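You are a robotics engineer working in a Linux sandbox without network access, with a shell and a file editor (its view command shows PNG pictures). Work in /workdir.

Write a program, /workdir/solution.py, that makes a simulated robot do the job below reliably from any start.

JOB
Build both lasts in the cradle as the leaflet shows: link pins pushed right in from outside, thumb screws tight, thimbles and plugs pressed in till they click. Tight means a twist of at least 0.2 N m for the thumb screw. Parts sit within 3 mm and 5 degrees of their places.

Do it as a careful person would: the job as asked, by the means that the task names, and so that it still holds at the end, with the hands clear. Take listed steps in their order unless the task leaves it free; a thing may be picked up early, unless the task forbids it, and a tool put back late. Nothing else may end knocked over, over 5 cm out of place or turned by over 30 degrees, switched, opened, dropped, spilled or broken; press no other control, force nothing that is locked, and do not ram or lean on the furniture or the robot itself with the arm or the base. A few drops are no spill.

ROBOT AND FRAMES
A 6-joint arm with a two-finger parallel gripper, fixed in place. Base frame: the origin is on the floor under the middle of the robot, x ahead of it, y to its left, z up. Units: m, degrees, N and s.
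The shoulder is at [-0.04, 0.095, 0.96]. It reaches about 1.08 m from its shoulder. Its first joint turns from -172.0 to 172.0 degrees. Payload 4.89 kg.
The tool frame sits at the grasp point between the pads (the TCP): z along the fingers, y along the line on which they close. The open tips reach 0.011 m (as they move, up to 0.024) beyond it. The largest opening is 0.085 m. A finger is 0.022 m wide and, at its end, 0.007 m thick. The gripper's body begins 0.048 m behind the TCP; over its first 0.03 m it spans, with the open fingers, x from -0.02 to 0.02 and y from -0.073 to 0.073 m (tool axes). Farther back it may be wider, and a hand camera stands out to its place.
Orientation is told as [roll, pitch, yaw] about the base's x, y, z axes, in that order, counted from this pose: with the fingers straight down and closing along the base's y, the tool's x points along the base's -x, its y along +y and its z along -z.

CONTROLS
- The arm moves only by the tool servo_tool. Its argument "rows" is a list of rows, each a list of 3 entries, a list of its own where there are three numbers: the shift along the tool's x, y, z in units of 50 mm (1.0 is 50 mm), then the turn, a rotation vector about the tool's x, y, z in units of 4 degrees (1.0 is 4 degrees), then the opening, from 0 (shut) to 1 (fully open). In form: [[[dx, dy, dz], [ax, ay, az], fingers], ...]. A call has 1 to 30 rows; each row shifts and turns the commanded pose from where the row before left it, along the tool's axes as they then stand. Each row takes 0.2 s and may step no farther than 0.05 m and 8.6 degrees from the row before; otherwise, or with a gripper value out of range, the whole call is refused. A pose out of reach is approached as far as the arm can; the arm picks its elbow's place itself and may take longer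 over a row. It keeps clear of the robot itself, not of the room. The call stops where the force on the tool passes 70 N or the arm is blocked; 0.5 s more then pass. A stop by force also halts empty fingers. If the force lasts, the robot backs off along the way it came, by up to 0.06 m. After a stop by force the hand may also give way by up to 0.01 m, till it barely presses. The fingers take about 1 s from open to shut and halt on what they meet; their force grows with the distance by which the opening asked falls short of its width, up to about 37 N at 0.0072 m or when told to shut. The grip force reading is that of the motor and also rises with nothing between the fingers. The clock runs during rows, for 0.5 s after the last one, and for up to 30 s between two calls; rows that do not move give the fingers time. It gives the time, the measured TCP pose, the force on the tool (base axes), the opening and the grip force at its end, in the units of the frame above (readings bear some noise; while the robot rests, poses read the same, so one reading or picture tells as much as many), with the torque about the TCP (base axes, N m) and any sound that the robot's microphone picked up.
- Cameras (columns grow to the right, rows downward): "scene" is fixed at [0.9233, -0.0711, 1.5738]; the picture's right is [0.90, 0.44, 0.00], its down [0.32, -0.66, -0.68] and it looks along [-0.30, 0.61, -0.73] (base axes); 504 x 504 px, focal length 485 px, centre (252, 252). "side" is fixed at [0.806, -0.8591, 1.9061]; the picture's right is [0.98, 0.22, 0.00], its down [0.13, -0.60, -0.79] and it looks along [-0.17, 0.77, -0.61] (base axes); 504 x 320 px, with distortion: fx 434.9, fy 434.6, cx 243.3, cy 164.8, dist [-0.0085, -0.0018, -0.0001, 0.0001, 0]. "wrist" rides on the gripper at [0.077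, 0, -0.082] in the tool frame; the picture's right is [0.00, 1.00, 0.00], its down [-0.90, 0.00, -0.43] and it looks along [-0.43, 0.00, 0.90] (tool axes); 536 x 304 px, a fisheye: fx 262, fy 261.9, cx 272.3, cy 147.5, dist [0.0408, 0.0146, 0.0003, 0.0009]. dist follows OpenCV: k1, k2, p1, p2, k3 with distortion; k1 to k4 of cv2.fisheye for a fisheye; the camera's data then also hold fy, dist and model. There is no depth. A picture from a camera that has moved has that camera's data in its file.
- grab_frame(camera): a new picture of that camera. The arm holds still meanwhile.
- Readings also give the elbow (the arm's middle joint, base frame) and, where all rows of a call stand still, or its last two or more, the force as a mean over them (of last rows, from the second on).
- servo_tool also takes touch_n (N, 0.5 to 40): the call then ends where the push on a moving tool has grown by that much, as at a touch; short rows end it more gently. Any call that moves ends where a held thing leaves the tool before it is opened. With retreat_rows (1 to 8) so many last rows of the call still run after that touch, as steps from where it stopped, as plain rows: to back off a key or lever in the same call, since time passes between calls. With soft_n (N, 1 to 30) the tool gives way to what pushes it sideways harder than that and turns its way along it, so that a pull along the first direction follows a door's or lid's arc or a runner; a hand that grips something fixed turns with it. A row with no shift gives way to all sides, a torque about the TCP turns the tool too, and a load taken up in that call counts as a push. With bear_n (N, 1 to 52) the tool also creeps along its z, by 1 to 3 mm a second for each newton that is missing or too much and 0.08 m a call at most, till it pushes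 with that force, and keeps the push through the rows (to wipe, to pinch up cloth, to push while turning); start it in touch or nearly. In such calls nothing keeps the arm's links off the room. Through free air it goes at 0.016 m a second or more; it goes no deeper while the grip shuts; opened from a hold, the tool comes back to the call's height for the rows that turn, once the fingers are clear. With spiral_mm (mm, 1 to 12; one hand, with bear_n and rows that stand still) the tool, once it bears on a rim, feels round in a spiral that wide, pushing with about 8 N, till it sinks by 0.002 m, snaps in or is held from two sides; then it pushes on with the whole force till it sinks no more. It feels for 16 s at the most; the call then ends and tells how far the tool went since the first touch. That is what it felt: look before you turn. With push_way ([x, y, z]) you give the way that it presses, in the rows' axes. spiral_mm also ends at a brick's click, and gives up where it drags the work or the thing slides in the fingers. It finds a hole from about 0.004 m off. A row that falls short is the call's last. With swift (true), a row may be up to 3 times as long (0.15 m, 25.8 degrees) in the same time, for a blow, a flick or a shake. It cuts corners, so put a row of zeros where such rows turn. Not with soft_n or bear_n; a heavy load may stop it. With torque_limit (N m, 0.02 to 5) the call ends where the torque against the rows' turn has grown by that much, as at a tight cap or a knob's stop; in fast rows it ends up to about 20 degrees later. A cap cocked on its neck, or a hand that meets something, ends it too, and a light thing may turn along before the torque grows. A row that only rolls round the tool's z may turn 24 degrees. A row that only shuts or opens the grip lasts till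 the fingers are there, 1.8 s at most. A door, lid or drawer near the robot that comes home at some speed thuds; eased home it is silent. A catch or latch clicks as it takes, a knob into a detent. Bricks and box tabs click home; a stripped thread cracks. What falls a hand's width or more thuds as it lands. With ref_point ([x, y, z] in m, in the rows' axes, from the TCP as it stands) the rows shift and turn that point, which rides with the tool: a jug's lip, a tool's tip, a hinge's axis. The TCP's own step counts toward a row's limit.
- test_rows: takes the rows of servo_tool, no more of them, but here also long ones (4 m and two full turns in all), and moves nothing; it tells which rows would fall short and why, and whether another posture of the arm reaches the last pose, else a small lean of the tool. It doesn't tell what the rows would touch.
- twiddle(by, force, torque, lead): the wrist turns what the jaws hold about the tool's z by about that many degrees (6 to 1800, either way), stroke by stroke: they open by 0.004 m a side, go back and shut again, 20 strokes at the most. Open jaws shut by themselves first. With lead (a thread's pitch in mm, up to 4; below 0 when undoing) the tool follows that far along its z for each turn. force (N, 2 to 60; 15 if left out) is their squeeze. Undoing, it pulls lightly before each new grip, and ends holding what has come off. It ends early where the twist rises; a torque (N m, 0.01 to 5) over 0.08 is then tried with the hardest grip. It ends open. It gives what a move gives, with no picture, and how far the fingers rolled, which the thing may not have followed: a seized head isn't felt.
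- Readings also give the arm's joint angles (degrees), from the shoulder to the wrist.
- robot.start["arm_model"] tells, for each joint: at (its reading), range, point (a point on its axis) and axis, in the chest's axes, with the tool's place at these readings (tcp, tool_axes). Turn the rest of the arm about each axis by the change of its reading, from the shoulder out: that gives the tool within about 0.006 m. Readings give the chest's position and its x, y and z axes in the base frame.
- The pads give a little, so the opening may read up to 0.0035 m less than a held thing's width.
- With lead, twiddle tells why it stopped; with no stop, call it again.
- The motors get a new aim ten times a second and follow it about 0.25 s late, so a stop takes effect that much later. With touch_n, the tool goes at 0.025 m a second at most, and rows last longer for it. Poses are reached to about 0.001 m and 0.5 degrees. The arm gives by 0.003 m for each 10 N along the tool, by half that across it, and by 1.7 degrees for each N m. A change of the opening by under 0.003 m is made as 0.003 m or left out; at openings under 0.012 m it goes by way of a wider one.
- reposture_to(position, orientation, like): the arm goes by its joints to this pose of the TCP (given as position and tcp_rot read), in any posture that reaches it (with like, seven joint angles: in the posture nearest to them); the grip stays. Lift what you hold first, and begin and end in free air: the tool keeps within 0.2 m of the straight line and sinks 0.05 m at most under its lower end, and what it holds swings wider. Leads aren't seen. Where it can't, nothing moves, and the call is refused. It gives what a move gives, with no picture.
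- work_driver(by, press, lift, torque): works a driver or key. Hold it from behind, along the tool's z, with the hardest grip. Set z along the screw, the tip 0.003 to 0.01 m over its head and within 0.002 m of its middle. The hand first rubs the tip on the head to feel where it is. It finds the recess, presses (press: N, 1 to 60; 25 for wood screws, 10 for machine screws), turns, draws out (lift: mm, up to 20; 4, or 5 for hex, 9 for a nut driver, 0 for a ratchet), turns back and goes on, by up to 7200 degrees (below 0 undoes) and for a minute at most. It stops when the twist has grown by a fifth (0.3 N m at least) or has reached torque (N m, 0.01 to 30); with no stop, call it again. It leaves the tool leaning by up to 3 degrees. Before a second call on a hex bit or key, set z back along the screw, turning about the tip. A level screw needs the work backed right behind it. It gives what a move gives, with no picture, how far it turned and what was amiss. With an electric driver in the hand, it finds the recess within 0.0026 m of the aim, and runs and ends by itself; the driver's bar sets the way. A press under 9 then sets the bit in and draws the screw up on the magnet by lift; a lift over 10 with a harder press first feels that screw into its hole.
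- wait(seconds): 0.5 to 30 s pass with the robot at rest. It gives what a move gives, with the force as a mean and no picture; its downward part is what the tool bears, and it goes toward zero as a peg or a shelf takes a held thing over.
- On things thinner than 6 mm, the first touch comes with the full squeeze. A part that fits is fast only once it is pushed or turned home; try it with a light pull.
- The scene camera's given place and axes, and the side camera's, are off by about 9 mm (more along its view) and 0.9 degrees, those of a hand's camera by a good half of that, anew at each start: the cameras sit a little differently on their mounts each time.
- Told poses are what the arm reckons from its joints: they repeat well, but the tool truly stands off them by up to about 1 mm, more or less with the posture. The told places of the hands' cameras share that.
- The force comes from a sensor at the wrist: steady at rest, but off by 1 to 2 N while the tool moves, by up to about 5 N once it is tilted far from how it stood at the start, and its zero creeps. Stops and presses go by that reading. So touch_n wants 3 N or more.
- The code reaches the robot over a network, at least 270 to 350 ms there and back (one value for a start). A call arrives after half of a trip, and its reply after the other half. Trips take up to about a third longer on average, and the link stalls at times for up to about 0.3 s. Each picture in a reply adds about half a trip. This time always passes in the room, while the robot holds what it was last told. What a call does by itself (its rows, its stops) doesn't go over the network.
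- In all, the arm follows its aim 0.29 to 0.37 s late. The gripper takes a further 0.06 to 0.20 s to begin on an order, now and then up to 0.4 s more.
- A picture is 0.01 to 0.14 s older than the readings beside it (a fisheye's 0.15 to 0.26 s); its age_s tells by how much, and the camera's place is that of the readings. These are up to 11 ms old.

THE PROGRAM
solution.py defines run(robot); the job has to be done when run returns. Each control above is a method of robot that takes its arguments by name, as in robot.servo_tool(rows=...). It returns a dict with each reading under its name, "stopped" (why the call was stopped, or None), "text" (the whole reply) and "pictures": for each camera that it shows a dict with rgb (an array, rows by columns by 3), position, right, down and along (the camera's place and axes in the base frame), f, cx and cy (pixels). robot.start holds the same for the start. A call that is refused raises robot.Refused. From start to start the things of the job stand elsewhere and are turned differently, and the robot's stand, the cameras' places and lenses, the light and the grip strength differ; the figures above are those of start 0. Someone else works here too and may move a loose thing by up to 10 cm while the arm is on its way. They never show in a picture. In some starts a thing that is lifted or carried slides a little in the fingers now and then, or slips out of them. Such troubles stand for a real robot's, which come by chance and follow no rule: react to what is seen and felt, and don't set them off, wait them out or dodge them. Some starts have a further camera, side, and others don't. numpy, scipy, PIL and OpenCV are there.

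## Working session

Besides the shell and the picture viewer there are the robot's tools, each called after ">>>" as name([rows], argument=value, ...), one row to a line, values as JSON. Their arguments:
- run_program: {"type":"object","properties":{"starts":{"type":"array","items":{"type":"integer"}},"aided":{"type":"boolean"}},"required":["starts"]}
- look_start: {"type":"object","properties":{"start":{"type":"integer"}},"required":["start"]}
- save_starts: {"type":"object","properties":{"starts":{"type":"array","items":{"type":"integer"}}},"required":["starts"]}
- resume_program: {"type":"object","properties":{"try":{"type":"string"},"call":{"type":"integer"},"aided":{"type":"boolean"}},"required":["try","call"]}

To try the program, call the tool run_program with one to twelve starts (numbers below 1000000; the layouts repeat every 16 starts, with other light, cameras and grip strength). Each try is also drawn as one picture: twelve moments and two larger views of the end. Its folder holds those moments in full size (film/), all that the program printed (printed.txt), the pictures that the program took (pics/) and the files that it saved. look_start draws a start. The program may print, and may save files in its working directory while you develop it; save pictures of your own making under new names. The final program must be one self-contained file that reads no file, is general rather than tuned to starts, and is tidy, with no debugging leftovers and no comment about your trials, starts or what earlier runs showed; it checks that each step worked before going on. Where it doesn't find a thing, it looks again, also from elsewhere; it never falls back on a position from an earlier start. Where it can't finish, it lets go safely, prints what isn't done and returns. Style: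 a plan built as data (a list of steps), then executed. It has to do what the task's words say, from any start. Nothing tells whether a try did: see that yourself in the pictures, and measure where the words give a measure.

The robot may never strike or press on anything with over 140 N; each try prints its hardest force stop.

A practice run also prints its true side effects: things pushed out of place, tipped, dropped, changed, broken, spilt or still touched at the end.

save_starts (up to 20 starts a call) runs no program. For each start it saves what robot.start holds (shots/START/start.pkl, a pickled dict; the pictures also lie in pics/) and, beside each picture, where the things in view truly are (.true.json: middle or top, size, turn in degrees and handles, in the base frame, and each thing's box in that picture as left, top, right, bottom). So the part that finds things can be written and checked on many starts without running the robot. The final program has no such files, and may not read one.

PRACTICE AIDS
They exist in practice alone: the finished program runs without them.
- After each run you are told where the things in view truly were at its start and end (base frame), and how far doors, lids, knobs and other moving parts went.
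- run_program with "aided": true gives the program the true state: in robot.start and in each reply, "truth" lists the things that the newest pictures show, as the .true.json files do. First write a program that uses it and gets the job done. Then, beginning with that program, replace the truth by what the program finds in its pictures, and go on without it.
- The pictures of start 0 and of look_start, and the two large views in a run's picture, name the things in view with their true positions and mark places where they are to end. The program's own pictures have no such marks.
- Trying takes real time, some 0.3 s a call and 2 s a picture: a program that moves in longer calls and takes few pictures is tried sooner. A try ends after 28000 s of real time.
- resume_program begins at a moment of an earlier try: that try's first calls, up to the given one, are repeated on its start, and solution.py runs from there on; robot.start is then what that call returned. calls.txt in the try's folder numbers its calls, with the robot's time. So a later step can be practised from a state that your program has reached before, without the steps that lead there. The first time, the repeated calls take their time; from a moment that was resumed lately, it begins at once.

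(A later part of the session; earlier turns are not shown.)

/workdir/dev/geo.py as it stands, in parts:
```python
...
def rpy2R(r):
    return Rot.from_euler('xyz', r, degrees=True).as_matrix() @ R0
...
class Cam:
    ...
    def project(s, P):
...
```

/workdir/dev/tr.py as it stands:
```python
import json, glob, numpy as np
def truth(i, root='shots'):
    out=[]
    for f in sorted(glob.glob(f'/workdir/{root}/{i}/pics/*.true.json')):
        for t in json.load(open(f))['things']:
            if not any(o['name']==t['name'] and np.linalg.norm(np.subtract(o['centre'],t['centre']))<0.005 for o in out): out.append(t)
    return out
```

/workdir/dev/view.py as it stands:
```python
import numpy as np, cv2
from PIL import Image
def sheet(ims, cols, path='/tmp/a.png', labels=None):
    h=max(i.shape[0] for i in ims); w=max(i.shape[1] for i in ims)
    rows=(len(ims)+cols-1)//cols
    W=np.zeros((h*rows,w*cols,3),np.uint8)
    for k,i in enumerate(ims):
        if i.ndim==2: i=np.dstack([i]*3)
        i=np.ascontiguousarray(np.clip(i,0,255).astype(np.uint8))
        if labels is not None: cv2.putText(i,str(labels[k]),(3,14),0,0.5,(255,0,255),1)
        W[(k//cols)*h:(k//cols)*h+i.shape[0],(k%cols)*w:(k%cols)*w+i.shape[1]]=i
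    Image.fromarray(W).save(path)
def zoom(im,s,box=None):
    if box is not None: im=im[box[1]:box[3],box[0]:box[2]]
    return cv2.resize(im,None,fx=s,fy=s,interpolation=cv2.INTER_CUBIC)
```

View /tmp/a.png

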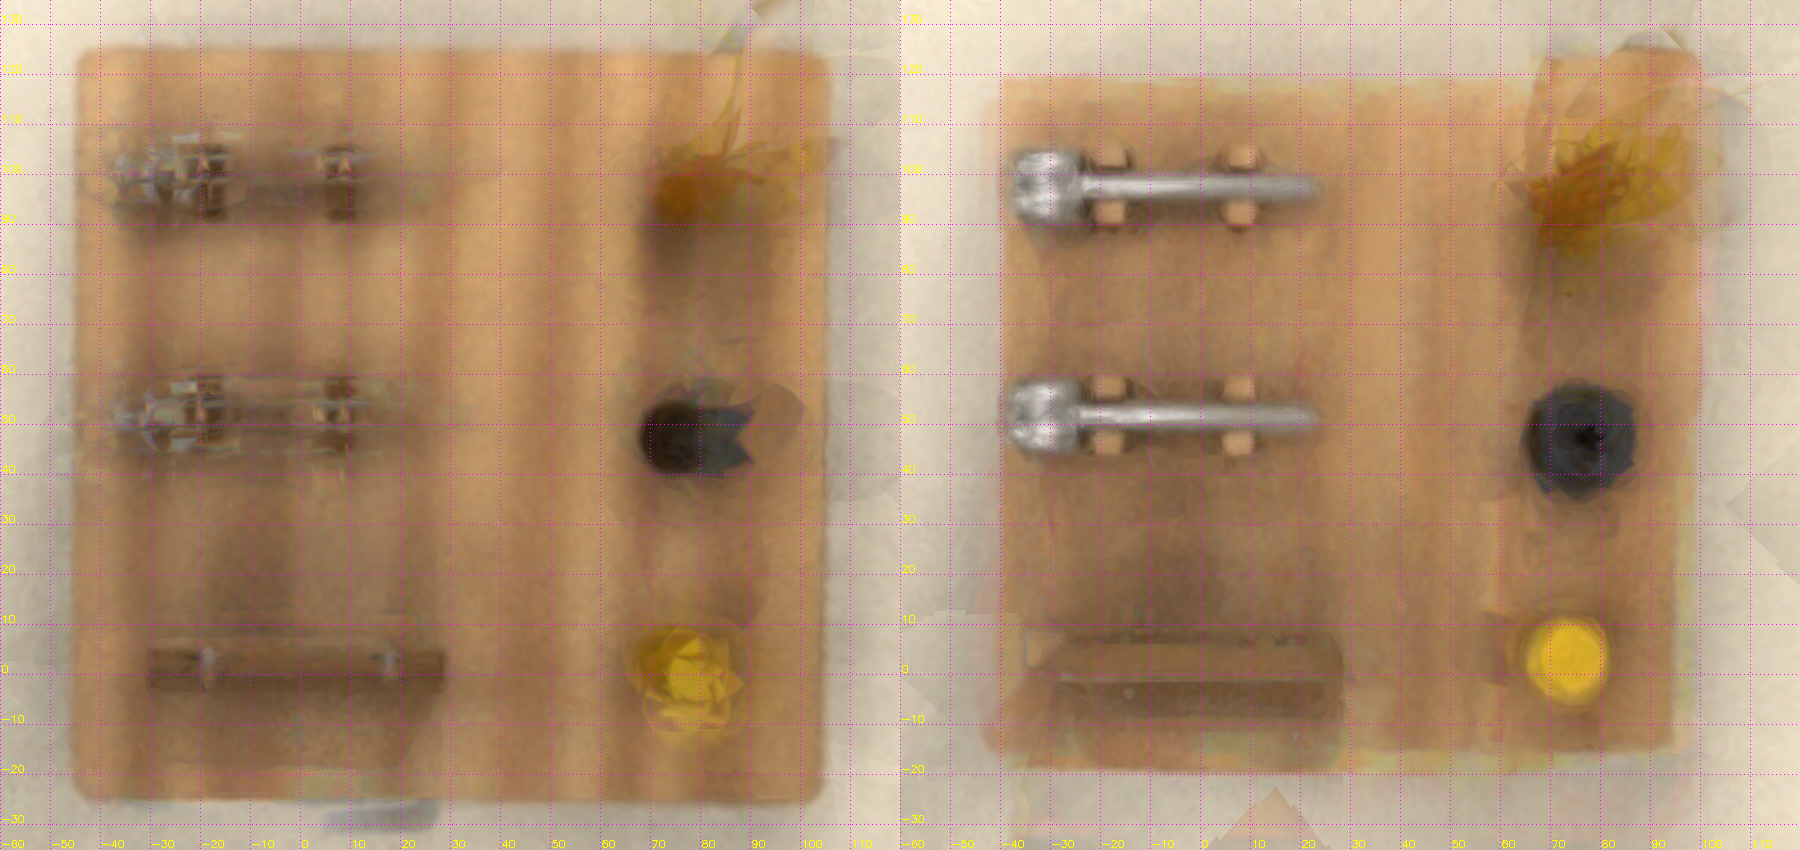

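View /tmp/b.png

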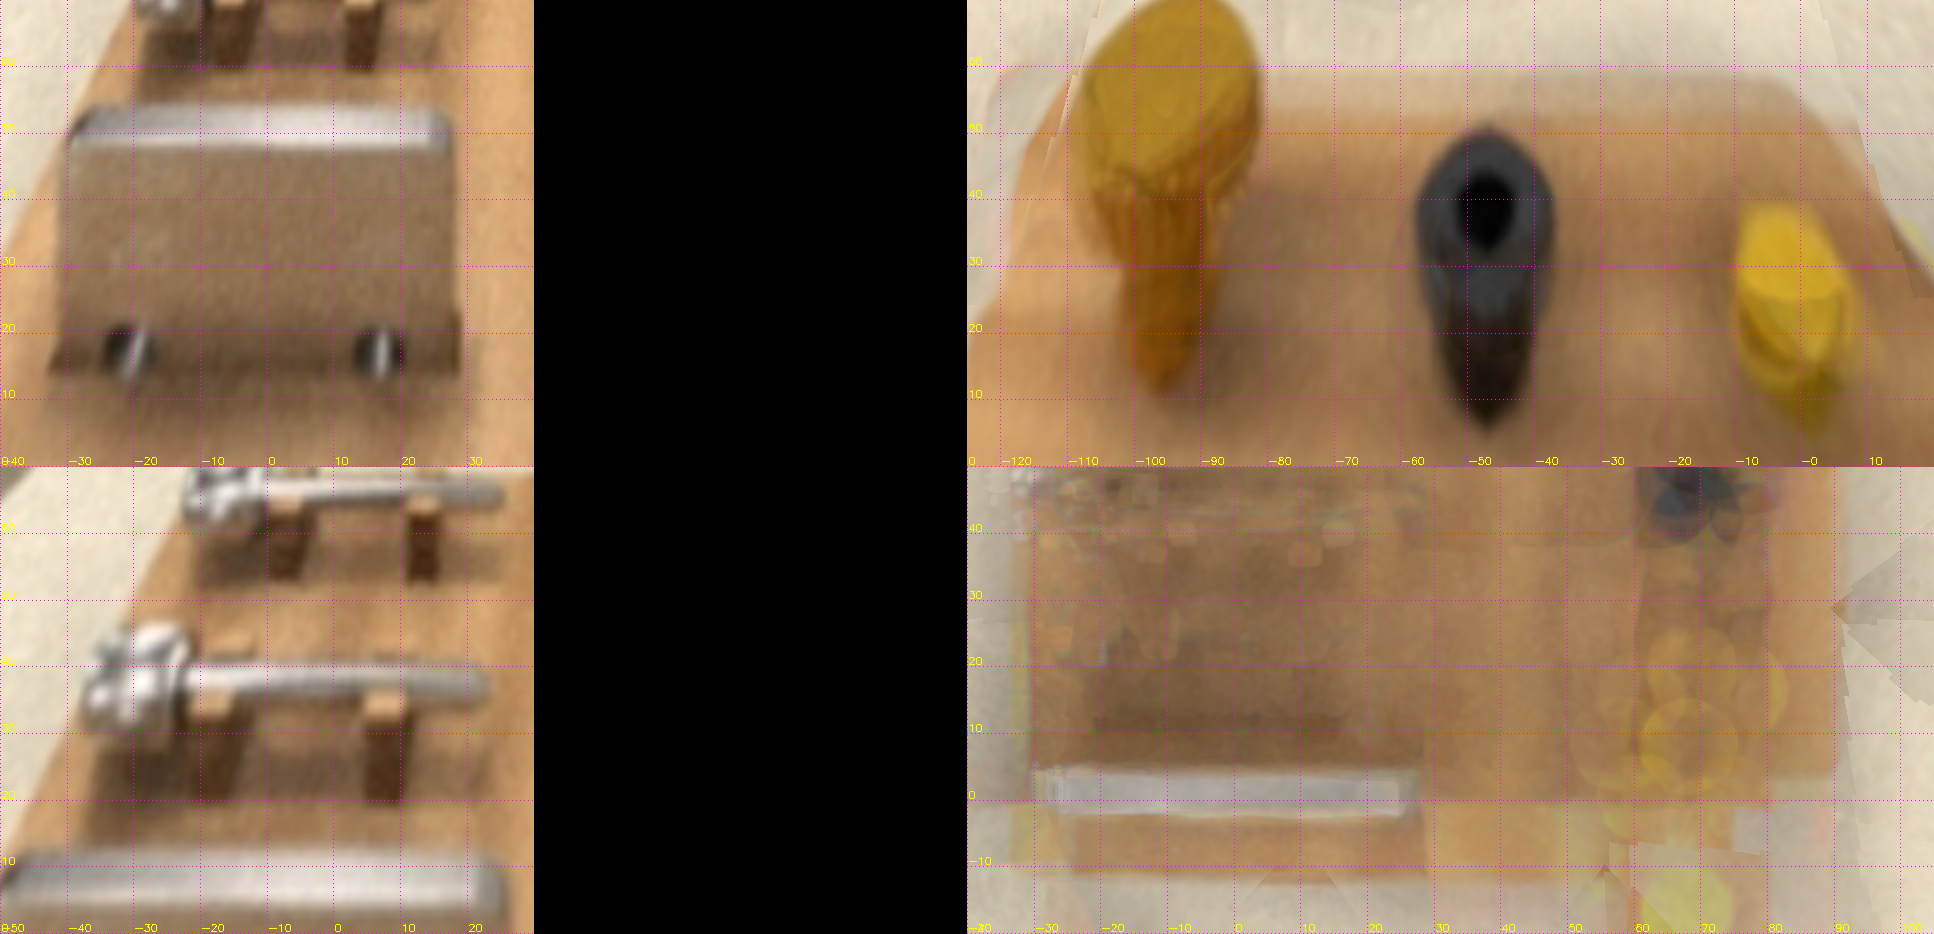

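```bash
cd /workdir/dev; python3 -c "
from rect import *
ims=[]
for i in (7,10,14,3,0,15):
    s=pickle.load(open(f'../shots/{i}/start.pkl','rb')); c=Cam(s['pictures']['scene']); p=np.array(s['position']); R=rpy2R(s['tcp_rot'])
    u=c.project(p+R@[0.02,0,-0.06]); k=4.5; x0,y0=int(max(0,min(504-130,u[0]-65))),int(max(0,u[1]-65))
    im=np.ascontiguousarray(zoom((255*(c.rgb/255.)**0.6).astype(np.uint8),k,(x0,y0,x0+130,y0+130)))
    for q,col in (([0,0.046,0.011],(255,0,0)),([0,-0.046,0.011],(255,0,0)),([0.077,0,-0.082],(0,255,0)),([0,0.073,-0.048],(0,0,255)),([0,-0.073,-0.048],(0,0,255)),([0,0,-0.142],(255,255,0))):
        v=(c.project(p+R@q)-[x0,y0])*k; cv2.circle(im,tuple(v.astype(int)),3,col,-1)
    print(i,'mm/px in sheet',np.linalg.norm(p-c.p)/c.fx/k*1e3, (R.T@(c.p-p)).round(2))
    ims.append(im)
sheet(ims,3)
P=pickle.load(open('survey0.pkl','rb'))
print([(i,t['centre']) for i,p in enumerate(P) for t in p['truth'] if t['name']=='left forepart'][::3])
"
```

```text
7 mm/px in sheet 0.4793941864056505 [ 0.56  0.7  -0.32]
10 mm/px in sheet 0.47706717887296474 [-0.59 -0.74 -0.42]
14 mm/px in sheet 0.4071016871525018 [ 1.02  0.31 -0.68]
3 mm/px in sheet 0.3955060736454534 [ 0.99  0.4  -0.61]
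0 mm/px in sheet 0.4447337205767332 [-0.6  -0.54 -0.54]
15 mm/px in sheet 0.41858935428884125 [ 0.74  0.3  -0.52]
[(0, [0.4, 0.735, 0.768]), (3, [0.4, 0.735, 0.768]), (6, [0.4, 0.735, 0.768]), (9, [0.4, 0.735, 0.768]), (12, [0.4, 0.735, 0.768]), (15, [0.4, 0.735, 0.768]), (18, [0.4, 0.735, 0.768]), (21, [0.4, 0.735, 0.768]), (24, [0.4, 0.735, 0.768]), (27, [0.4, 0.735, 0.768]), (30, [0.4, 0.735, 0.768]), (33, [0.4, 0.735, 0.768]), (36, [0.4, 0.735, 0.768]), (39, [0.4, 0.735, 0.768]), (42, [0.4, 0.735, 0.768]), (45, [0.4, 0.735, 0.768]), (48, [0.4, 0.735, 0.768]), (51, [0.485, 0.781, 0.768]), (54, [0.485, 0.781, 0.768]), (57, [0.485, 0.781, 0.768]), (60, [0.485, 0.781, 0.768]), (63, [0.485, 0.781, 0.768]), (66, [0.485, 0.781, 0.768]), (69, [0.485, 0.781, 0.768])]
```

View /tmp/a.png

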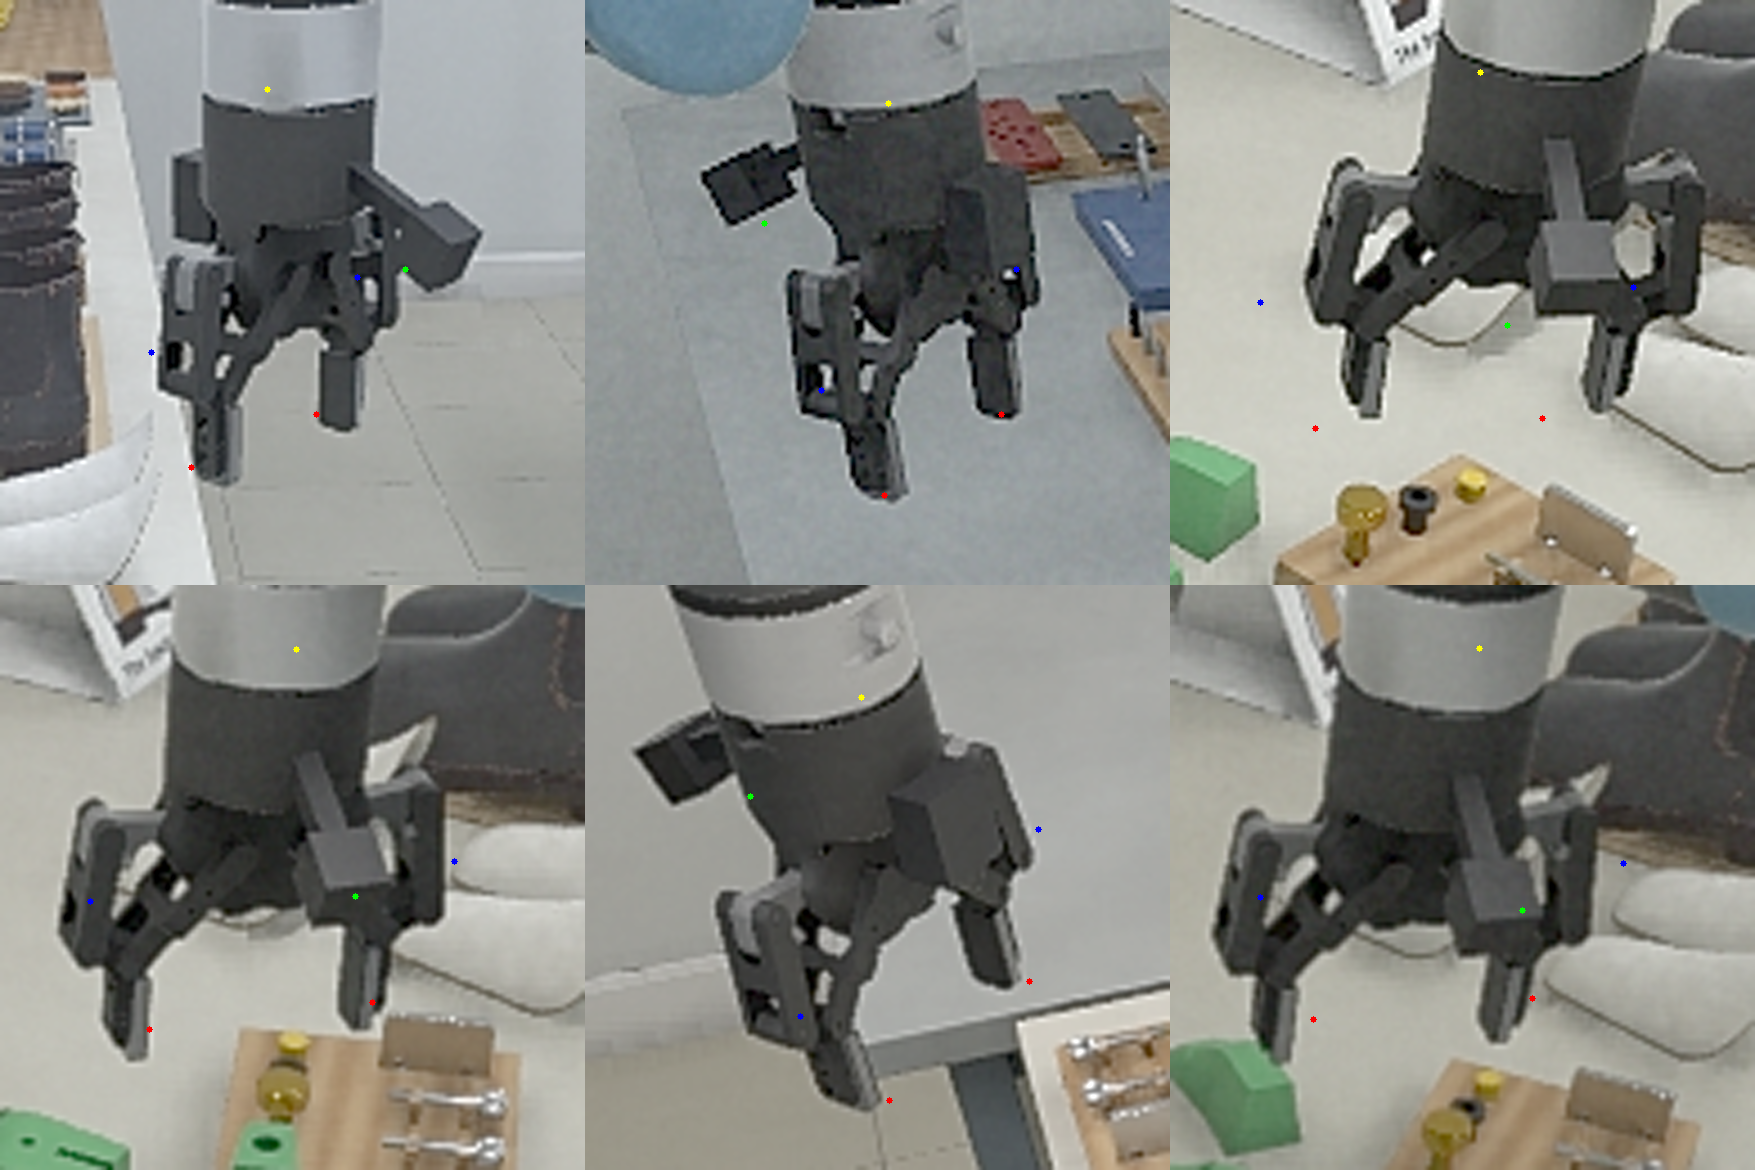

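```bash
mkdir -p /workdir/src && cd /workdir/src && cat > a_geometry.py <<'EOF'
"""Builds a pair of shoe lasts in their cradle, in the order of the leaflet.

The things are found by fitting their known shapes to the hand camera's pictures.
Lengths are in metres, angles in degrees; the tables of shapes are in millimetres.
"""
import math
from dataclasses import dataclass, field

import cv2
import numpy as np
from scipy.spatial.transform import Rotation

MM = 1e-3
BENCH_Z = 0.74
X, Y, Z = np.eye(3)
FINGERS_DOWN = np.diag([-1.0, 1.0, -1.0, 1.0])


class Trouble(Exception):
    """A step did not work."""


# ---------------------------------------------------------------- frames

def frame(p=(0, 0, 0), yaw=0.0, pitch=0.0, roll=0.0):
    T = np.eye(4)
    T[:3, :3] = Rotation.from_euler("xyz", [roll, pitch, yaw], degrees=True).as_matrix()
    T[:3, 3] = p
    return T


def mm(x=0.0, y=0.0, z=0.0, **turns):
    return frame((x * MM, y * MM, z * MM), **turns)


def nudge(v):
    """The frame of a shift in mm and a rotation vector in degrees."""
    T = np.eye(4)
    T[:3, :3] = cv2.Rodrigues(np.radians(np.asarray(v[3:6], float)))[0]
    T[:3, 3] = np.asarray(v[:3]) * MM
    return T


def offset(A, B):
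    """Where B stands in A: the shift in mm and the rotation vector in degrees."""
    D = inv(A) @ B
    return np.r_[D[:3, 3] / MM, Rotation.from_matrix(D[:3, :3]).as_rotvec(degrees=True)]


def inv(T):
    U = np.eye(4)
    U[:3, :3] = T[:3, :3].T
    U[:3, 3] = -T[:3, :3].T @ T[:3, 3]
    return U


def apply(T, points):
    return np.asarray(points, float) @ T[:3, :3].T + T[:3, 3]


def shifted(T, by):
    U = T.copy()
    U[:3, 3] += by
    return U


def heading(T):
    return math.degrees(math.atan2(T[1, 0], T[0, 0]))


def unit(v):
    return v / (np.linalg.norm(v, axis=-1, keepdims=True) + 1e-12)


def wrap(angle):
    return (angle + 180.0) % 360.0 - 180.0


def norm(v):
    return float(np.linalg.norm(v))


EOF
cat > b_shapes.py <<'EOF'
# ---------------------------------------------------------------- shapes

# A last's frame lies on the sole, in the joint between heel part and forepart, x towards the toe.
# Each row is a cross-section: x, its middle's y, its height, and its half widths at LEVELS of that height.
LEVELS = np.array([0, 0.12, 0.3, 0.5, 0.7, 0.88, 1.0])
RIGHT_FOREPART = [
    (0, 0, 50, 21.5, 24.4, 25.1, 25.0, 24.0, 22.5, 21.1),
    (12, 0, 50, 23.3, 25.9, 26.5, 26.2, 25.0, 23.6, 22.3),
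    (28, 0, 50, 26.8, 29.2, 30.0, 29.4, 27.7, 26.3, 24.2),
    (45, 0.4, 50, 31.9, 34.8, 35.5, 34.6, 32.6, 29.2, 26.3),
    (57, 0.7, 50, 36.0, 39.1, 39.4, 38.0, 34.5, 30.3, 27.0),
    (66, 1.0, 50, 37.6, 40.4, 40.6, 38.9, 35.0, 29.1, 24.2),
    (66.2, 1.0, 56.9, 37.6, 40.6, 40.5, 38.0, 32.3, 24.1, 13.3),
    (80, 1.7, 50.8, 37.4, 40.0, 39.8, 37.7, 31.6, 22.1, 12.2),
    (95, 2.5, 45.4, 36.4, 38.6, 38.4, 36.3, 30.3, 20.3, 11.9),
    (110, 3.5, 40.9, 31.6, 34.3, 34.6, 33.0, 28.0, 19.5, 11.9),
    (124, 4.6, 34.8, 24.8, 28.1, 28.6, 28.0, 25.0, 19.7, 13.3),
    (136, 5.6, 32.3, 14.8, 18.8, 21.3, 21.1, 18.8, 14.2, 6.8),
    (144, 6.4, 26.5, 5.1, 8.0, 12.4, 13.6, 12.7, 9.9, 4.2),
    (148.8, 7.0, 20.4, 0.3, 0.6, 3.1, 4.8, 4.2, 3.7, 2.0)]
HEEL_PART = [
    (-93.5, 0, 63.8, 0.5, 5.2, 7.6, 7.5, 6.2, 4.8, 1.0),
    (-92, 0, 73.2, 1.4, 10.7, 11.1, 9.5, 7.7, 6.6, 5.2),
    (-86, 0, 90, 16.6, 18.6, 18.4, 16.2, 12.9, 10.4, 9.1),
    (-78, 0, 95, 20.0, 23.5, 23.3, 20.6, 16.2, 12.6, 10.9),
    (-68, 0, 95, 23.4, 26.7, 26.4, 23.7, 18.5, 15.1, 12.9),
    (-55, 0, 95, 24.0, 27.7, 27.5, 24.5, 19.5, 15.4, 13.4),
    (-40, 0, 95, 24.3, 28.2, 27.8, 25.0, 19.6, 15.4, 13.4),
    (-39.8, 0, 50, 24.3, 27.0, 28.4, 28.0, 26.8, 25.7, 23.9),
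    (-26, 0, 50, 23.6, 26.2, 27.6, 26.9, 26.1, 24.8, 23.6),
    (-12, 0, 50, 22.4, 24.7, 26.0, 26.0, 24.8, 23.3, 22.3),
    (0, 0, 50, 21.5, 23.7, 25.3, 25.1, 24.0, 22.4, 21.2)]
CONE_BLOCK = [
    (0, 0, 45, 23.8, 22.7, 20.4, 18.3, 16.3, 14.5, 13.3),
    (15, 0, 45, 23.2, 21.7, 19.7, 18.0, 16.0, 14.9, 12.9),
    (30, 0, 44.2, 21.7, 20.5, 19.0, 17.5, 16.3, 14.3, 12.5),
    (42, 0, 43.2, 21.2, 20.5, 19.6, 18.2, 16.2, 13.8, 12.2),
    (54, 0, 38.3, 22.5, 22.0, 20.8, 18.3, 16.0, 13.9, 12.2),
    (66, 0, 31.0, 23.9, 23.3, 21.1, 19.0, 16.8, 14.3, 11.1),
    (76, 0, 25.4, 25.0, 24.0, 22.3, 20.2, 17.5, 13.8, 9.6),
    (76.2, 0, 16.5, 25.1, 24.2, 23.0, 21.8, 20.6, 18.4, 17.0),
    (88, 0, 15.7, 26.6, 26.0, 24.3, 21.8, 19.4, 17.3, 14.7),
    (97, 0, 11.8, 26.5, 25.5, 23.5, 21.5, 18.1, 14.6, 12.3),
    (105.5, 0, 7.3, 23.8, 23.3, 20.9, 18.4, 15.8, 12.5, 10.1)]

# A colour is a weighting of white-balanced red, green and blue, and the least share of the
# brightest of the three that it has on the thing.
GREEN = (-0.8, 1.0, -0.2), 0.17
WOOD = (1.0, -0.2, -0.8), 0.17
YELLOW = (0.0, 1.0, -1.35), 0.25
STEEL = (-0.62, 0.0, 1.0), 0.2
DARK = (-0.5, -0.3, -0.2), None
HOLE = (0.0, -1.0, 0.0), None


class Shape:
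    """A closed mesh through rings of corners, with the rims of its dark holes and slots."""

    def __init__(self, rings, colour, marks=()):
        rings = np.asarray(rings, float) * MM
        count, m = rings.shape[:2]
        self.colour, self.corners = colour, rings.reshape(-1, 3)
        faces = []
        for i in range(count - 1):
            for k in range(m):
                a, b = i * m + k, i * m + (k + 1) % m
                c, d = b + m, a + m
                faces += [(a, b, c), (a, c, d)] if k < m // 2 else [(a, b, d), (b, c, d)]
        last = (count - 1) * m
        for k in range(1, m - 1):
            faces += [(0, k + 1, k), (last, last + k, last + k + 1)]
        self.faces = np.array(faces)
        sides = {}
        for f, face in enumerate(faces):
            for k in range(3):
                sides.setdefault(tuple(sorted((face[k], face[k - 1]))), []).extend((f, face[k - 2]))
        self.edges = np.array([ends + tuple(beside) for ends, beside in sides.items()])
        self.base = self.corners[self.faces[:, 0]]
        self.side1, self.side2 = (self.corners[self.faces[:, k]] - self.base for k in (1, 2))
        self.normals = np.cross(self.side1, self.side2)
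        self.marks = [np.vstack(column) for column in zip(*marks)]
        self.middle = (self.corners.min(0) + self.corners.max(0)) / 2
        self.skin = self._skin()

    def _skin(self, gap=5 * MM):
        """Points all over the surface."""
        points = []
        for a, u, v in zip(self.base, self.side1, self.side2):
            n = math.ceil(max(norm(u), norm(v)) / gap)
            i, j = np.nonzero(np.add.outer(np.arange(n + 1), np.arange(n + 1)) <= n)
            points.append(a + np.outer(i, u) / n + np.outer(j, v) / n)
        points = np.vstack(points)
        return points[np.unique(np.round(points / (0.8 * gap)), axis=0, return_index=True)[1]]

    def hit(self, eye, rays):
        """The multiple of each ray at which it first meets the shape."""
        s = eye - self.base
        det = -(rays @ self.normals.T)
        det[np.abs(det) < 1e-15] = 1e-15
        u, v = rays @ np.cross(self.side2, s).T / det, rays @ np.cross(s, self.side1).T / det
        t = (s * self.normals).sum(1) / det
        return np.where((u >= 0) & (v >= 0) & (u + v <= 1) & (t > 0), t, np.inf).min(1)

    def outline(self, eye):
        """Points of the outline seen from eye, with the way along it and the way out of it."""
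        front = ((eye - self.base) * self.normals).sum(1) > 0
        edges = self.edges[front[self.edges[:, 2]] != front[self.edges[:, 4]]]
        along = self.corners[edges[:, 1]] - self.corners[edges[:, 0]]
        lengths = np.linalg.norm(along, axis=1)
        counts = np.floor(lengths / (0.015 * norm(eye - self.middle)) + 0.7).astype(int)
        share = np.concatenate([np.zeros(0)] + [(np.arange(n) + 0.5) / n for n in counts if n])
        edges, along = np.repeat(edges, counts, 0), np.repeat(along, counts, 0)
        points = self.corners[edges[:, 0]] + share[:, None] * along
        out = unit(np.cross(along, points - eye))
        out *= -np.sign(((self.corners[edges[:, 3]] - points) * out).sum(1))[:, None]
        free = np.isinf(self.hit(eye, points + 0.4 * MM * out - eye))
        return points[free], unit(along[free]), out[free]

    def rims(self, eye):
        """Like outline, for the rims of the holes and slots that face eye."""
        if not self.marks:
            return np.zeros((3, 0, 3))
        points, along, out, facing = self.marks
        seen = ((unit(eye - points) * facing).sum(1) > 0.45) & (self.hit(eye, points - eye) > 0.96)
        return points[seen], along[seen], out[seen]


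def loft(sections, mirror=1):
    rings = []
    for x, middle, height, *half in sections:
        y = mirror * middle + np.r_[half, -np.array(half[::-1])]
        rings.append(np.c_[np.full(len(y), x), y, height * np.r_[LEVELS, LEVELS[::-1]]])
    return rings


def turned(profile, sides=20):
    """Rings about z for a list of (z, radius)."""
    a = np.arange(sides) * 2 * np.pi / sides
    return [np.c_[r * np.cos(a), r * np.sin(a), np.full(sides, z)] for z, r in profile]


def slab(length, width, low, high, corner):
    a, b = length / 2, width / 2
    half = [(a, corner - b), (a, b - corner), (a - corner, b), (corner - a, b)]
    return [[(x, y, z) for x, y in half + [(-x, -y) for x, y in half]] for z in (low, high)]


def hole(middle, radius, facing=Z):
    a = np.linspace(0, 2 * np.pi, max(12, int(4 * radius)), endpoint=False)
    out = np.outer(np.cos(a), X) + np.outer(np.sin(a), np.cross(facing, X))
    return (np.array(middle) + radius * out) * MM, np.cross(facing, out), out, np.tile(facing, (len(a), 1))


def slot(end):
    """The rims of the link plate's slot, from the joint to its end."""
    way = np.sign(end)
    points = [(x, y, 50) for y in (3.5, -3.5) for x in np.linspace(4 * way, end - 3 * way, 8)]
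    points += [(end, y, 50) for y in (-1, 0, 1)]
    out = np.array([Y] * 8 + [-Y] * 8 + [way * X] * 3)
    return np.array(points) * MM, np.cross(Z, out), out, np.tile(Z, (len(out), 1))


LEFT, RIGHT = 1, -1
PIN_X, PIN_Z, SCREW_X, PLUG_X, PLUG_Y, THIMBLE_X = 17.5, 35.3, 45.7, 104.6, -3.1, -60.8
CONE_X, CONE_HOLE_X, SHELF_Z = -39.5, 85.2, 50.0


def forepart(side):
    return Shape(loft(RIGHT_FOREPART, -side), GREEN, [
        slot(29.3), hole((SCREW_X, 0, 50), 4.0), hole((PLUG_X, PLUG_Y * side, 39), 4.1),
        hole((PIN_X, 25.8, PIN_Z), 3.4, Y), hole((PIN_X, -25.8, PIN_Z), 3.4, -Y)])


SHAPES = {
    "cradle": Shape(slab(290, 250, -6, 0, 2), DARK),
    "tray": Shape(slab(150, 150, 0, 20, 4), WOOD),
    "left forepart": forepart(LEFT),
    "right forepart": forepart(RIGHT),
    "heel part": Shape(loft(HEEL_PART), GREEN, [
        slot(-29.3), hole((THIMBLE_X, 0, 95), 7.2),
        hole((-PIN_X, 24.4, PIN_Z), 3.4, Y), hole((-PIN_X, -24.4, PIN_Z), 3.4, -Y)]),
    "cone block": Shape(loft(CONE_BLOCK), GREEN, [hole((CONE_HOLE_X, 0, 15.9), 4.4)]),
}


EOF
cat > c_vision.py <<'EOF'
# ---------------------------------------------------------------- pictures

class View:
    """A picture with its camera. mount is the camera's true frame in its told one."""

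    def __init__(self, picture, white=(1, 1, 1), mount=np.eye(4)):
        axes = np.array([picture["right"], picture["down"], picture["along"]], float).T
        self.told = frame(picture["position"])
        self.told[:3, :3] = Rotation.from_matrix(axes).as_matrix()
        self.T = self.told @ mount
        self.focal = np.array([picture["f"], picture.get("fy", picture["f"])])
        self.centre = np.array([picture["cx"], picture["cy"]])
        self.fisheye = picture.get("model") == "fisheye"
        self.dist = np.r_[picture.get("dist", []), np.zeros(5)]
        self.rgb = (picture["rgb"] / np.asarray(white, float)).astype(np.float32)
        self.hidden = np.zeros(self.rgb.shape[:2], np.uint8)

    def pixels(self, Q):
        """Where points given in the camera's frame show."""
        r = np.hypot(Q[..., 0], Q[..., 1]) + 1e-12
        angle, k = np.arctan2(r, Q[..., 2]), self.dist
        t = angle if self.fisheye else np.tan(np.minimum(angle, 1.2))
        s = t * t
        bent = t * (1 + s * (k[0] + s * (k[1] + (s * (k[2] + s * k[3]) if self.fisheye else 0))))
        return Q[..., :2] * (bent / r)[..., None] * self.focal + self.centre

    def project(self, points):
        return self.pixels(apply(inv(self.T), points))

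    def shows(self, uv, margin=4):
        size = np.array(self.hidden.shape[::-1])
        at = np.clip(np.round(uv), 0, size - 1).astype(int)
        return ((uv >= margin) & (uv < size - margin)).all(-1) & (self.hidden[at[..., 1], at[..., 0]] == 0)

    def sample(self, uv):
        flat = np.atleast_3d(uv.T).T.astype(np.float32)
        found = cv2.remap(self.rgb, flat, None, cv2.INTER_CUBIC, borderMode=cv2.BORDER_REPLICATE)
        return found.reshape(uv.shape[:-1] + (3,))

    def hide(self, points):
        """Leaves out what the convex hull of these points covers."""
        hull = cv2.convexHull(np.round(self.project(points)).astype(np.int32))
        cv2.fillConvexPoly(self.hidden, hull, 1)


def has_colour(rgb, colour):
    weights, least = colour
    return rgb @ np.float32(weights) > least * (rgb.max(-1) + 10)


SLOPE = np.float32([[1, 2, 2, 1.5, 0, -1.5, -2, -2, -1]])


@dataclass
class Edges:
    """Points of a shape and the edges found for them in one view."""
    points: np.ndarray
    found: np.ndarray
    across: np.ndarray
    sought: int


def find_edges(view, seen, curve, colour, reach):
    """Looks across a curve of a shape, up to reach pixels, for where its colour ends."""
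    points, along, out = curve
    uv, ahead, aside = (view.pixels(apply(seen, points + 0.1 * MM * way)) for way in (0, along, out))
    along = unit(ahead - uv)
    across = along[:, ::-1] * (1, -1)
    across *= np.sign(((aside - uv) * across).sum(1))[:, None]
    shown = view.shows(uv) & view.shows(uv + 3 * across) & view.shows(uv - 3 * across)
    points, uv, along, across = points[shown], uv[shown], along[shown], across[shown]
    if not len(points):
        return Edges(points, uv, across, 0)
    steps = np.arange(-reach - 3, reach + 3.1, 0.5)
    line = uv[:, None] + steps[:, None] * across[:, None]
    rgb = sum(view.sample(line + k * along[:, None]) for k in (-1, 0, 1)) / 3
    value = rgb @ np.float32(colour[0])
    drop = cv2.filter2D(value, -1, SLOPE)
    inner, outer = value[:, :-12], value[:, 12:]
    if colour[1] is None:
        fits = inner > 0.65 * outer
    else:
        fits = has_colour(rgb[:, :-12], colour) & (outer < 0.4 * inner)
    merit = np.where(fits, drop[:, 6:-6], 0) * np.exp(-0.5 * (steps[6:-6] / reach) ** 2)
    rows, i = np.arange(len(uv)), merit.argmax(1) + 6
    good = merit[rows, i - 6] > 0
    for _ in range(3):
        i = np.clip(i + (drop[rows, i + 1] > drop[rows, i]) - (drop[rows, i - 1] > drop[rows, i]), 2, len(steps) - 3)
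    a, b, c = drop[rows, i - 1], drop[rows, i], drop[rows, i + 1]
    good &= (b >= a) & (b >= c)
    at = steps[i] + 0.25 * (a - c) / np.minimum(a - 2 * b + c, -1e-6)
    return Edges(points[good], (uv + at[:, None] * across)[good], across[good], len(uv))


@dataclass
class Fit:
    values: np.ndarray
    support: float
    error: float
    count: int
    doubt: np.ndarray
    T: np.ndarray = None


def fit(sights, spread, reach):
    """Finds the values at which shapes lie best on the edges in the pictures.

    sights(values) lists (view, shape, the shape's frame in the camera's); the values are
    expected within spread of zero, and the edges within reach pixels.
    """
    spread = np.asarray(spread, float)
    values, free = np.zeros(len(spread)), np.flatnonzero(spread)
    reaches = [reach]
    while reaches[-1] > 2:
        reaches.append(max(2, int(reaches[-1] * 0.65)))
    for reach in reaches + [2]:
        edges = []
        for k, (view, shape, seen) in enumerate(sights(values)):
            eye = inv(seen)[:3, 3]
            edges.append((k, 0.1, find_edges(view, seen, shape.outline(eye), shape.colour, reach)))
            edges.append((k, 0.28, find_edges(view, seen, shape.rims(eye), HOLE, min(reach, 4))))

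        def misses(v):
            now = sights(v)
            return np.concatenate([((now[k][0].pixels(apply(now[k][2], e.points)) - e.found) * e.across).sum(1) - shrink
                                   for k, shrink, e in edges])

        miss = misses(values)
        slopes = np.stack([(misses(values + 0.01 * step) - miss) / 0.01 for step in np.eye(len(values))[free]], 1)
        change, prior = np.zeros(len(free)), np.diag(spread[free] ** -2.0)
        for _ in range(6):
            weights = 0.5 / (1 + ((miss + slopes @ change) / (0.25 * reach)) ** 2)
            normal = (slopes.T * weights) @ slopes + prior
            change = -np.linalg.solve(normal, (slopes.T * weights) @ miss + prior @ values[free])
        values[free] += change
    miss = np.abs(miss + slopes @ change)
    doubt = np.zeros(len(spread))
    doubt[free] = np.sqrt(np.diag(np.linalg.inv(normal)))
    sought = sum(e.sought for _, _, e in edges)
    return Fit(values, (miss < 1.2).sum() / max(sought, 1), float(np.minimum(miss, 1.5).mean()) if len(miss) else 9.0,
               int((miss < 1.2).sum()), doubt)


ON_BENCH = (30, 30, 0, 0, 0, 20)


def locate(shape, T, views, spread=ON_BENCH, reach=10):
    """Refines the frame T of a shape; spread tells how far it may shift and turn about the shape's middle."""
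    about, back = T @ frame(shape.middle), frame(-shape.middle)
    cameras = [inv(view.T) for view in views]

    def sights(v):
        now = about @ nudge(v) @ back
        return [(view, shape, camera @ now) for view, camera in zip(views, cameras)]

    result = fit(sights, spread, reach)
    result.T = about @ nudge(result.values) @ back
    return result


class Chart:
    """A grid over the bench, seen from above."""
    CELL = 0.005

    def __init__(self, T, half_x, half_y):
        self.T = T
        self.xs, self.ys = np.arange(-half_x, half_x, self.CELL), np.arange(-half_y, half_y, self.CELL)

    def look(self, view, z):
        """The colours that a view shows at height z, and where it shows any."""
        gx, gy = np.meshgrid(self.xs, self.ys)
        uv = view.project(apply(self.T, np.dstack([gx, gy, np.full(gx.shape, z)])))
        return view.sample(uv), view.shows(uv, 1)

    def stencil(self, outline, yaw, size):
        mask = np.zeros((size, size), np.uint8)
        corners = apply(frame(yaw=yaw), outline)[:, :2] / self.CELL + size // 2
        cv2.fillConvexPoly(mask, cv2.convexHull(np.round(corners * 16).astype(np.int32)), 1, shift=4)
        return mask

    def search(self, layers, yaws, count, apart, rim_weight):
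        """The best places for outlines on maps, as (score, frame); layers lists (map, outline)."""
        size = 2 * int(max(np.abs(outline).max() for _, outline in layers) * 1.45 / self.CELL) + 9
        scores = []
        for yaw in yaws:
            total, area = 0, 0
            for chart, outline in layers:
                inside = self.stencil(outline, yaw, size)
                rim = cv2.dilate(inside, np.ones((7, 7))) - cv2.dilate(inside, np.ones((3, 3)))
                total += cv2.filter2D(np.float32(chart), -1, np.float32(inside - rim * rim_weight * inside.sum() / rim.sum()),
                                      borderType=cv2.BORDER_CONSTANT)
                area += inside.sum()
            scores.append(total / area)
        scores, found = np.array(scores), []
        for _ in range(count):
            k, j, i = np.unravel_index(scores.argmax(), scores.shape)
            found.append((scores[k, j, i], self.T @ frame((self.xs[i], self.ys[j], 0), yaws[k])))
            near = np.hypot(*np.meshgrid(self.xs - self.xs[i], self.ys - self.ys[j])) < apart
            scores[np.abs(wrap(yaws - yaws[k])) < 50] -= 9 * near
        return found


def cradle_candidates(view):
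    """Places within reach where a view shows a dark plate of the cradle's size on a light bench."""
    chart = Chart(frame((0, 0, BENCH_Z + 6 * MM)), 1.15, 1.15)
    rgb, shown = chart.look(view, 0)
    grey, level = rgb.mean(-1), np.percentile(view.rgb.mean(-1), 75)
    plain = rgb.max(-1) - rgb.min(-1) < 0.16 * level
    dark = plain & (grey < 0.58 * level) & (grey > 0.15 * level)
    light = grey > 0.72 * level
    radius = np.hypot(*np.meshgrid(chart.xs, chart.ys))
    marks = shown * (radius > 0.3) * (radius < 1.12) * (1.0 * dark - 1.0 * light)
    found = chart.search([(marks, SHAPES["cradle"].corners)], np.arange(-90.0, 90, 5), 3, 0.15, 1.0)
    toes_away = [(score, T if T[:3, 0] @ T[:3, 3] > 0 else T @ frame(yaw=180)) for score, T in found]
    return [(score, T) for score, T in toes_away if score > 0.7]


EOF
cd ../dev; cat > lib.py <<'EOF'
import glob as _g
exec(compile(''.join(open(f).read() for f in sorted(_g.glob('/workdir/src/[a-z]_*.py'))),'/workdir/dev/_all.py','exec'))
open('/workdir/dev/_all.py','w').write(''.join(open(f).read() for f in sorted(_g.glob('/workdir/src/[a-z]_*.py'))))
import pickle, time, glob
from view import *
np.set_printoptions(precision=2,suppress=True,linewidth=200)
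def draw(view,items,k=3,box=None,gain=1.0):
    im=np.ascontiguousarray(np.clip(zoom(view.rgb*gain,k),0,255).astype(np.uint8))
    for shape,T in items:
        eye=apply(inv(T),view.T[:3,3])
        for c,col in ((shape.outline(eye),(255,0,0)),(shape.rims(eye),(255,255,0))):
            if len(c[0]):
                uv=view.project(apply(T,c[0]))
                for p,ok in zip(uv,view.shows(uv)): cv2.circle(im,tuple(np.round((p+.5)*k-.5).astype(int)),1,col if ok else (0,0,255),-1)
    return im if box is None else im[int(box[1]*k):int(box[3]*k),int(box[0]*k):int(box[2]*k)]
EOF
cat > t1.py <<'EOF'
from lib import *
from tr import truth
ims=[];out={}
for i in range(16):
    s=pickle.load(open(f'../shots/{i}/start.pkl','rb')); v=View(s['pictures']['scene'])
    t=time.time(); c=cradle_candidates(v); r=locate(SHAPES['cradle'],c[0][1],[v],reach=6)
    print(i,[round(float(a),2) for a,_ in c],r.T[:2,3].round(3),round(heading(r.T),1),round(r.support,2),round(time.time()-t,1))
    ch=Chart(r.T,0.42,0.62); ch.xs=np.arange(-0.32,0.40,0.0025); ch.ys=np.arange(-0.58,0.58,0.0025)
    rgb,sh=ch.look(v,-0.006); im=(rgb*sh[...,None]).transpose(1,0,2)[::-1,::-1].copy()
    im[::40,::4]=(255,0,255); im[::4,32::40]=(255,0,255)
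    ims.append(im); out[i]=r.T
sheet(ims,4,labels=list(range(16)))
pickle.dump(out,open('cradles.pkl','wb'))
EOF
python3 t1.py
```

```text
0 [1.93, 1.19] [0.56 0.61] 46.2 1.0 1.4
1 [1.89, 1.17, 0.95] [0.47 0.58] 45.7 1.0 1.1
2 [1.84, 1.19, 0.9] [0.61 0.51] 44.6 0.95 1.1
3 [1.67, 1.04] [0.52 0.58] 45.5 0.75 1.1
4 [1.84, 1.22] [0.5  0.59] 44.6 0.5 1.3
5 [1.95, 1.3] [0.51 0.63] 44.6 0.53 1.3
6 [1.87, 1.34, 0.93] [0.4  0.53] 44.6 0.69 2.0
7 [1.65, 1.2, 0.9] [0.52 0.56] 45.1 0.63 2.1
8 [1.86, 1.11] [0.58 0.53] 46.4 0.64 1.9
9 [1.94, 1.17, 0.8] [0.55 0.49] 44.9 1.0 1.3
10 [1.73, 1.1, 0.74] [0.57 0.54] 45.2 0.9 1.1
11 [1.79, 1.06, 0.84] [0.58 0.59] 44.8 0.92 1.2
12 [1.76, 1.21, 0.84] [0.5  0.53] 44.8 0.78 1.1
13 [1.73, 1.26, 0.95] [0.59 0.52] 45.1 0.52 2.0
14 [1.78, 1.14, 0.79] [0.45 0.59] 44.6 0.56 2.1
15 [1.67, 1.2, 0.78] [0.49 0.63] 45.5 0.67 1.9
```

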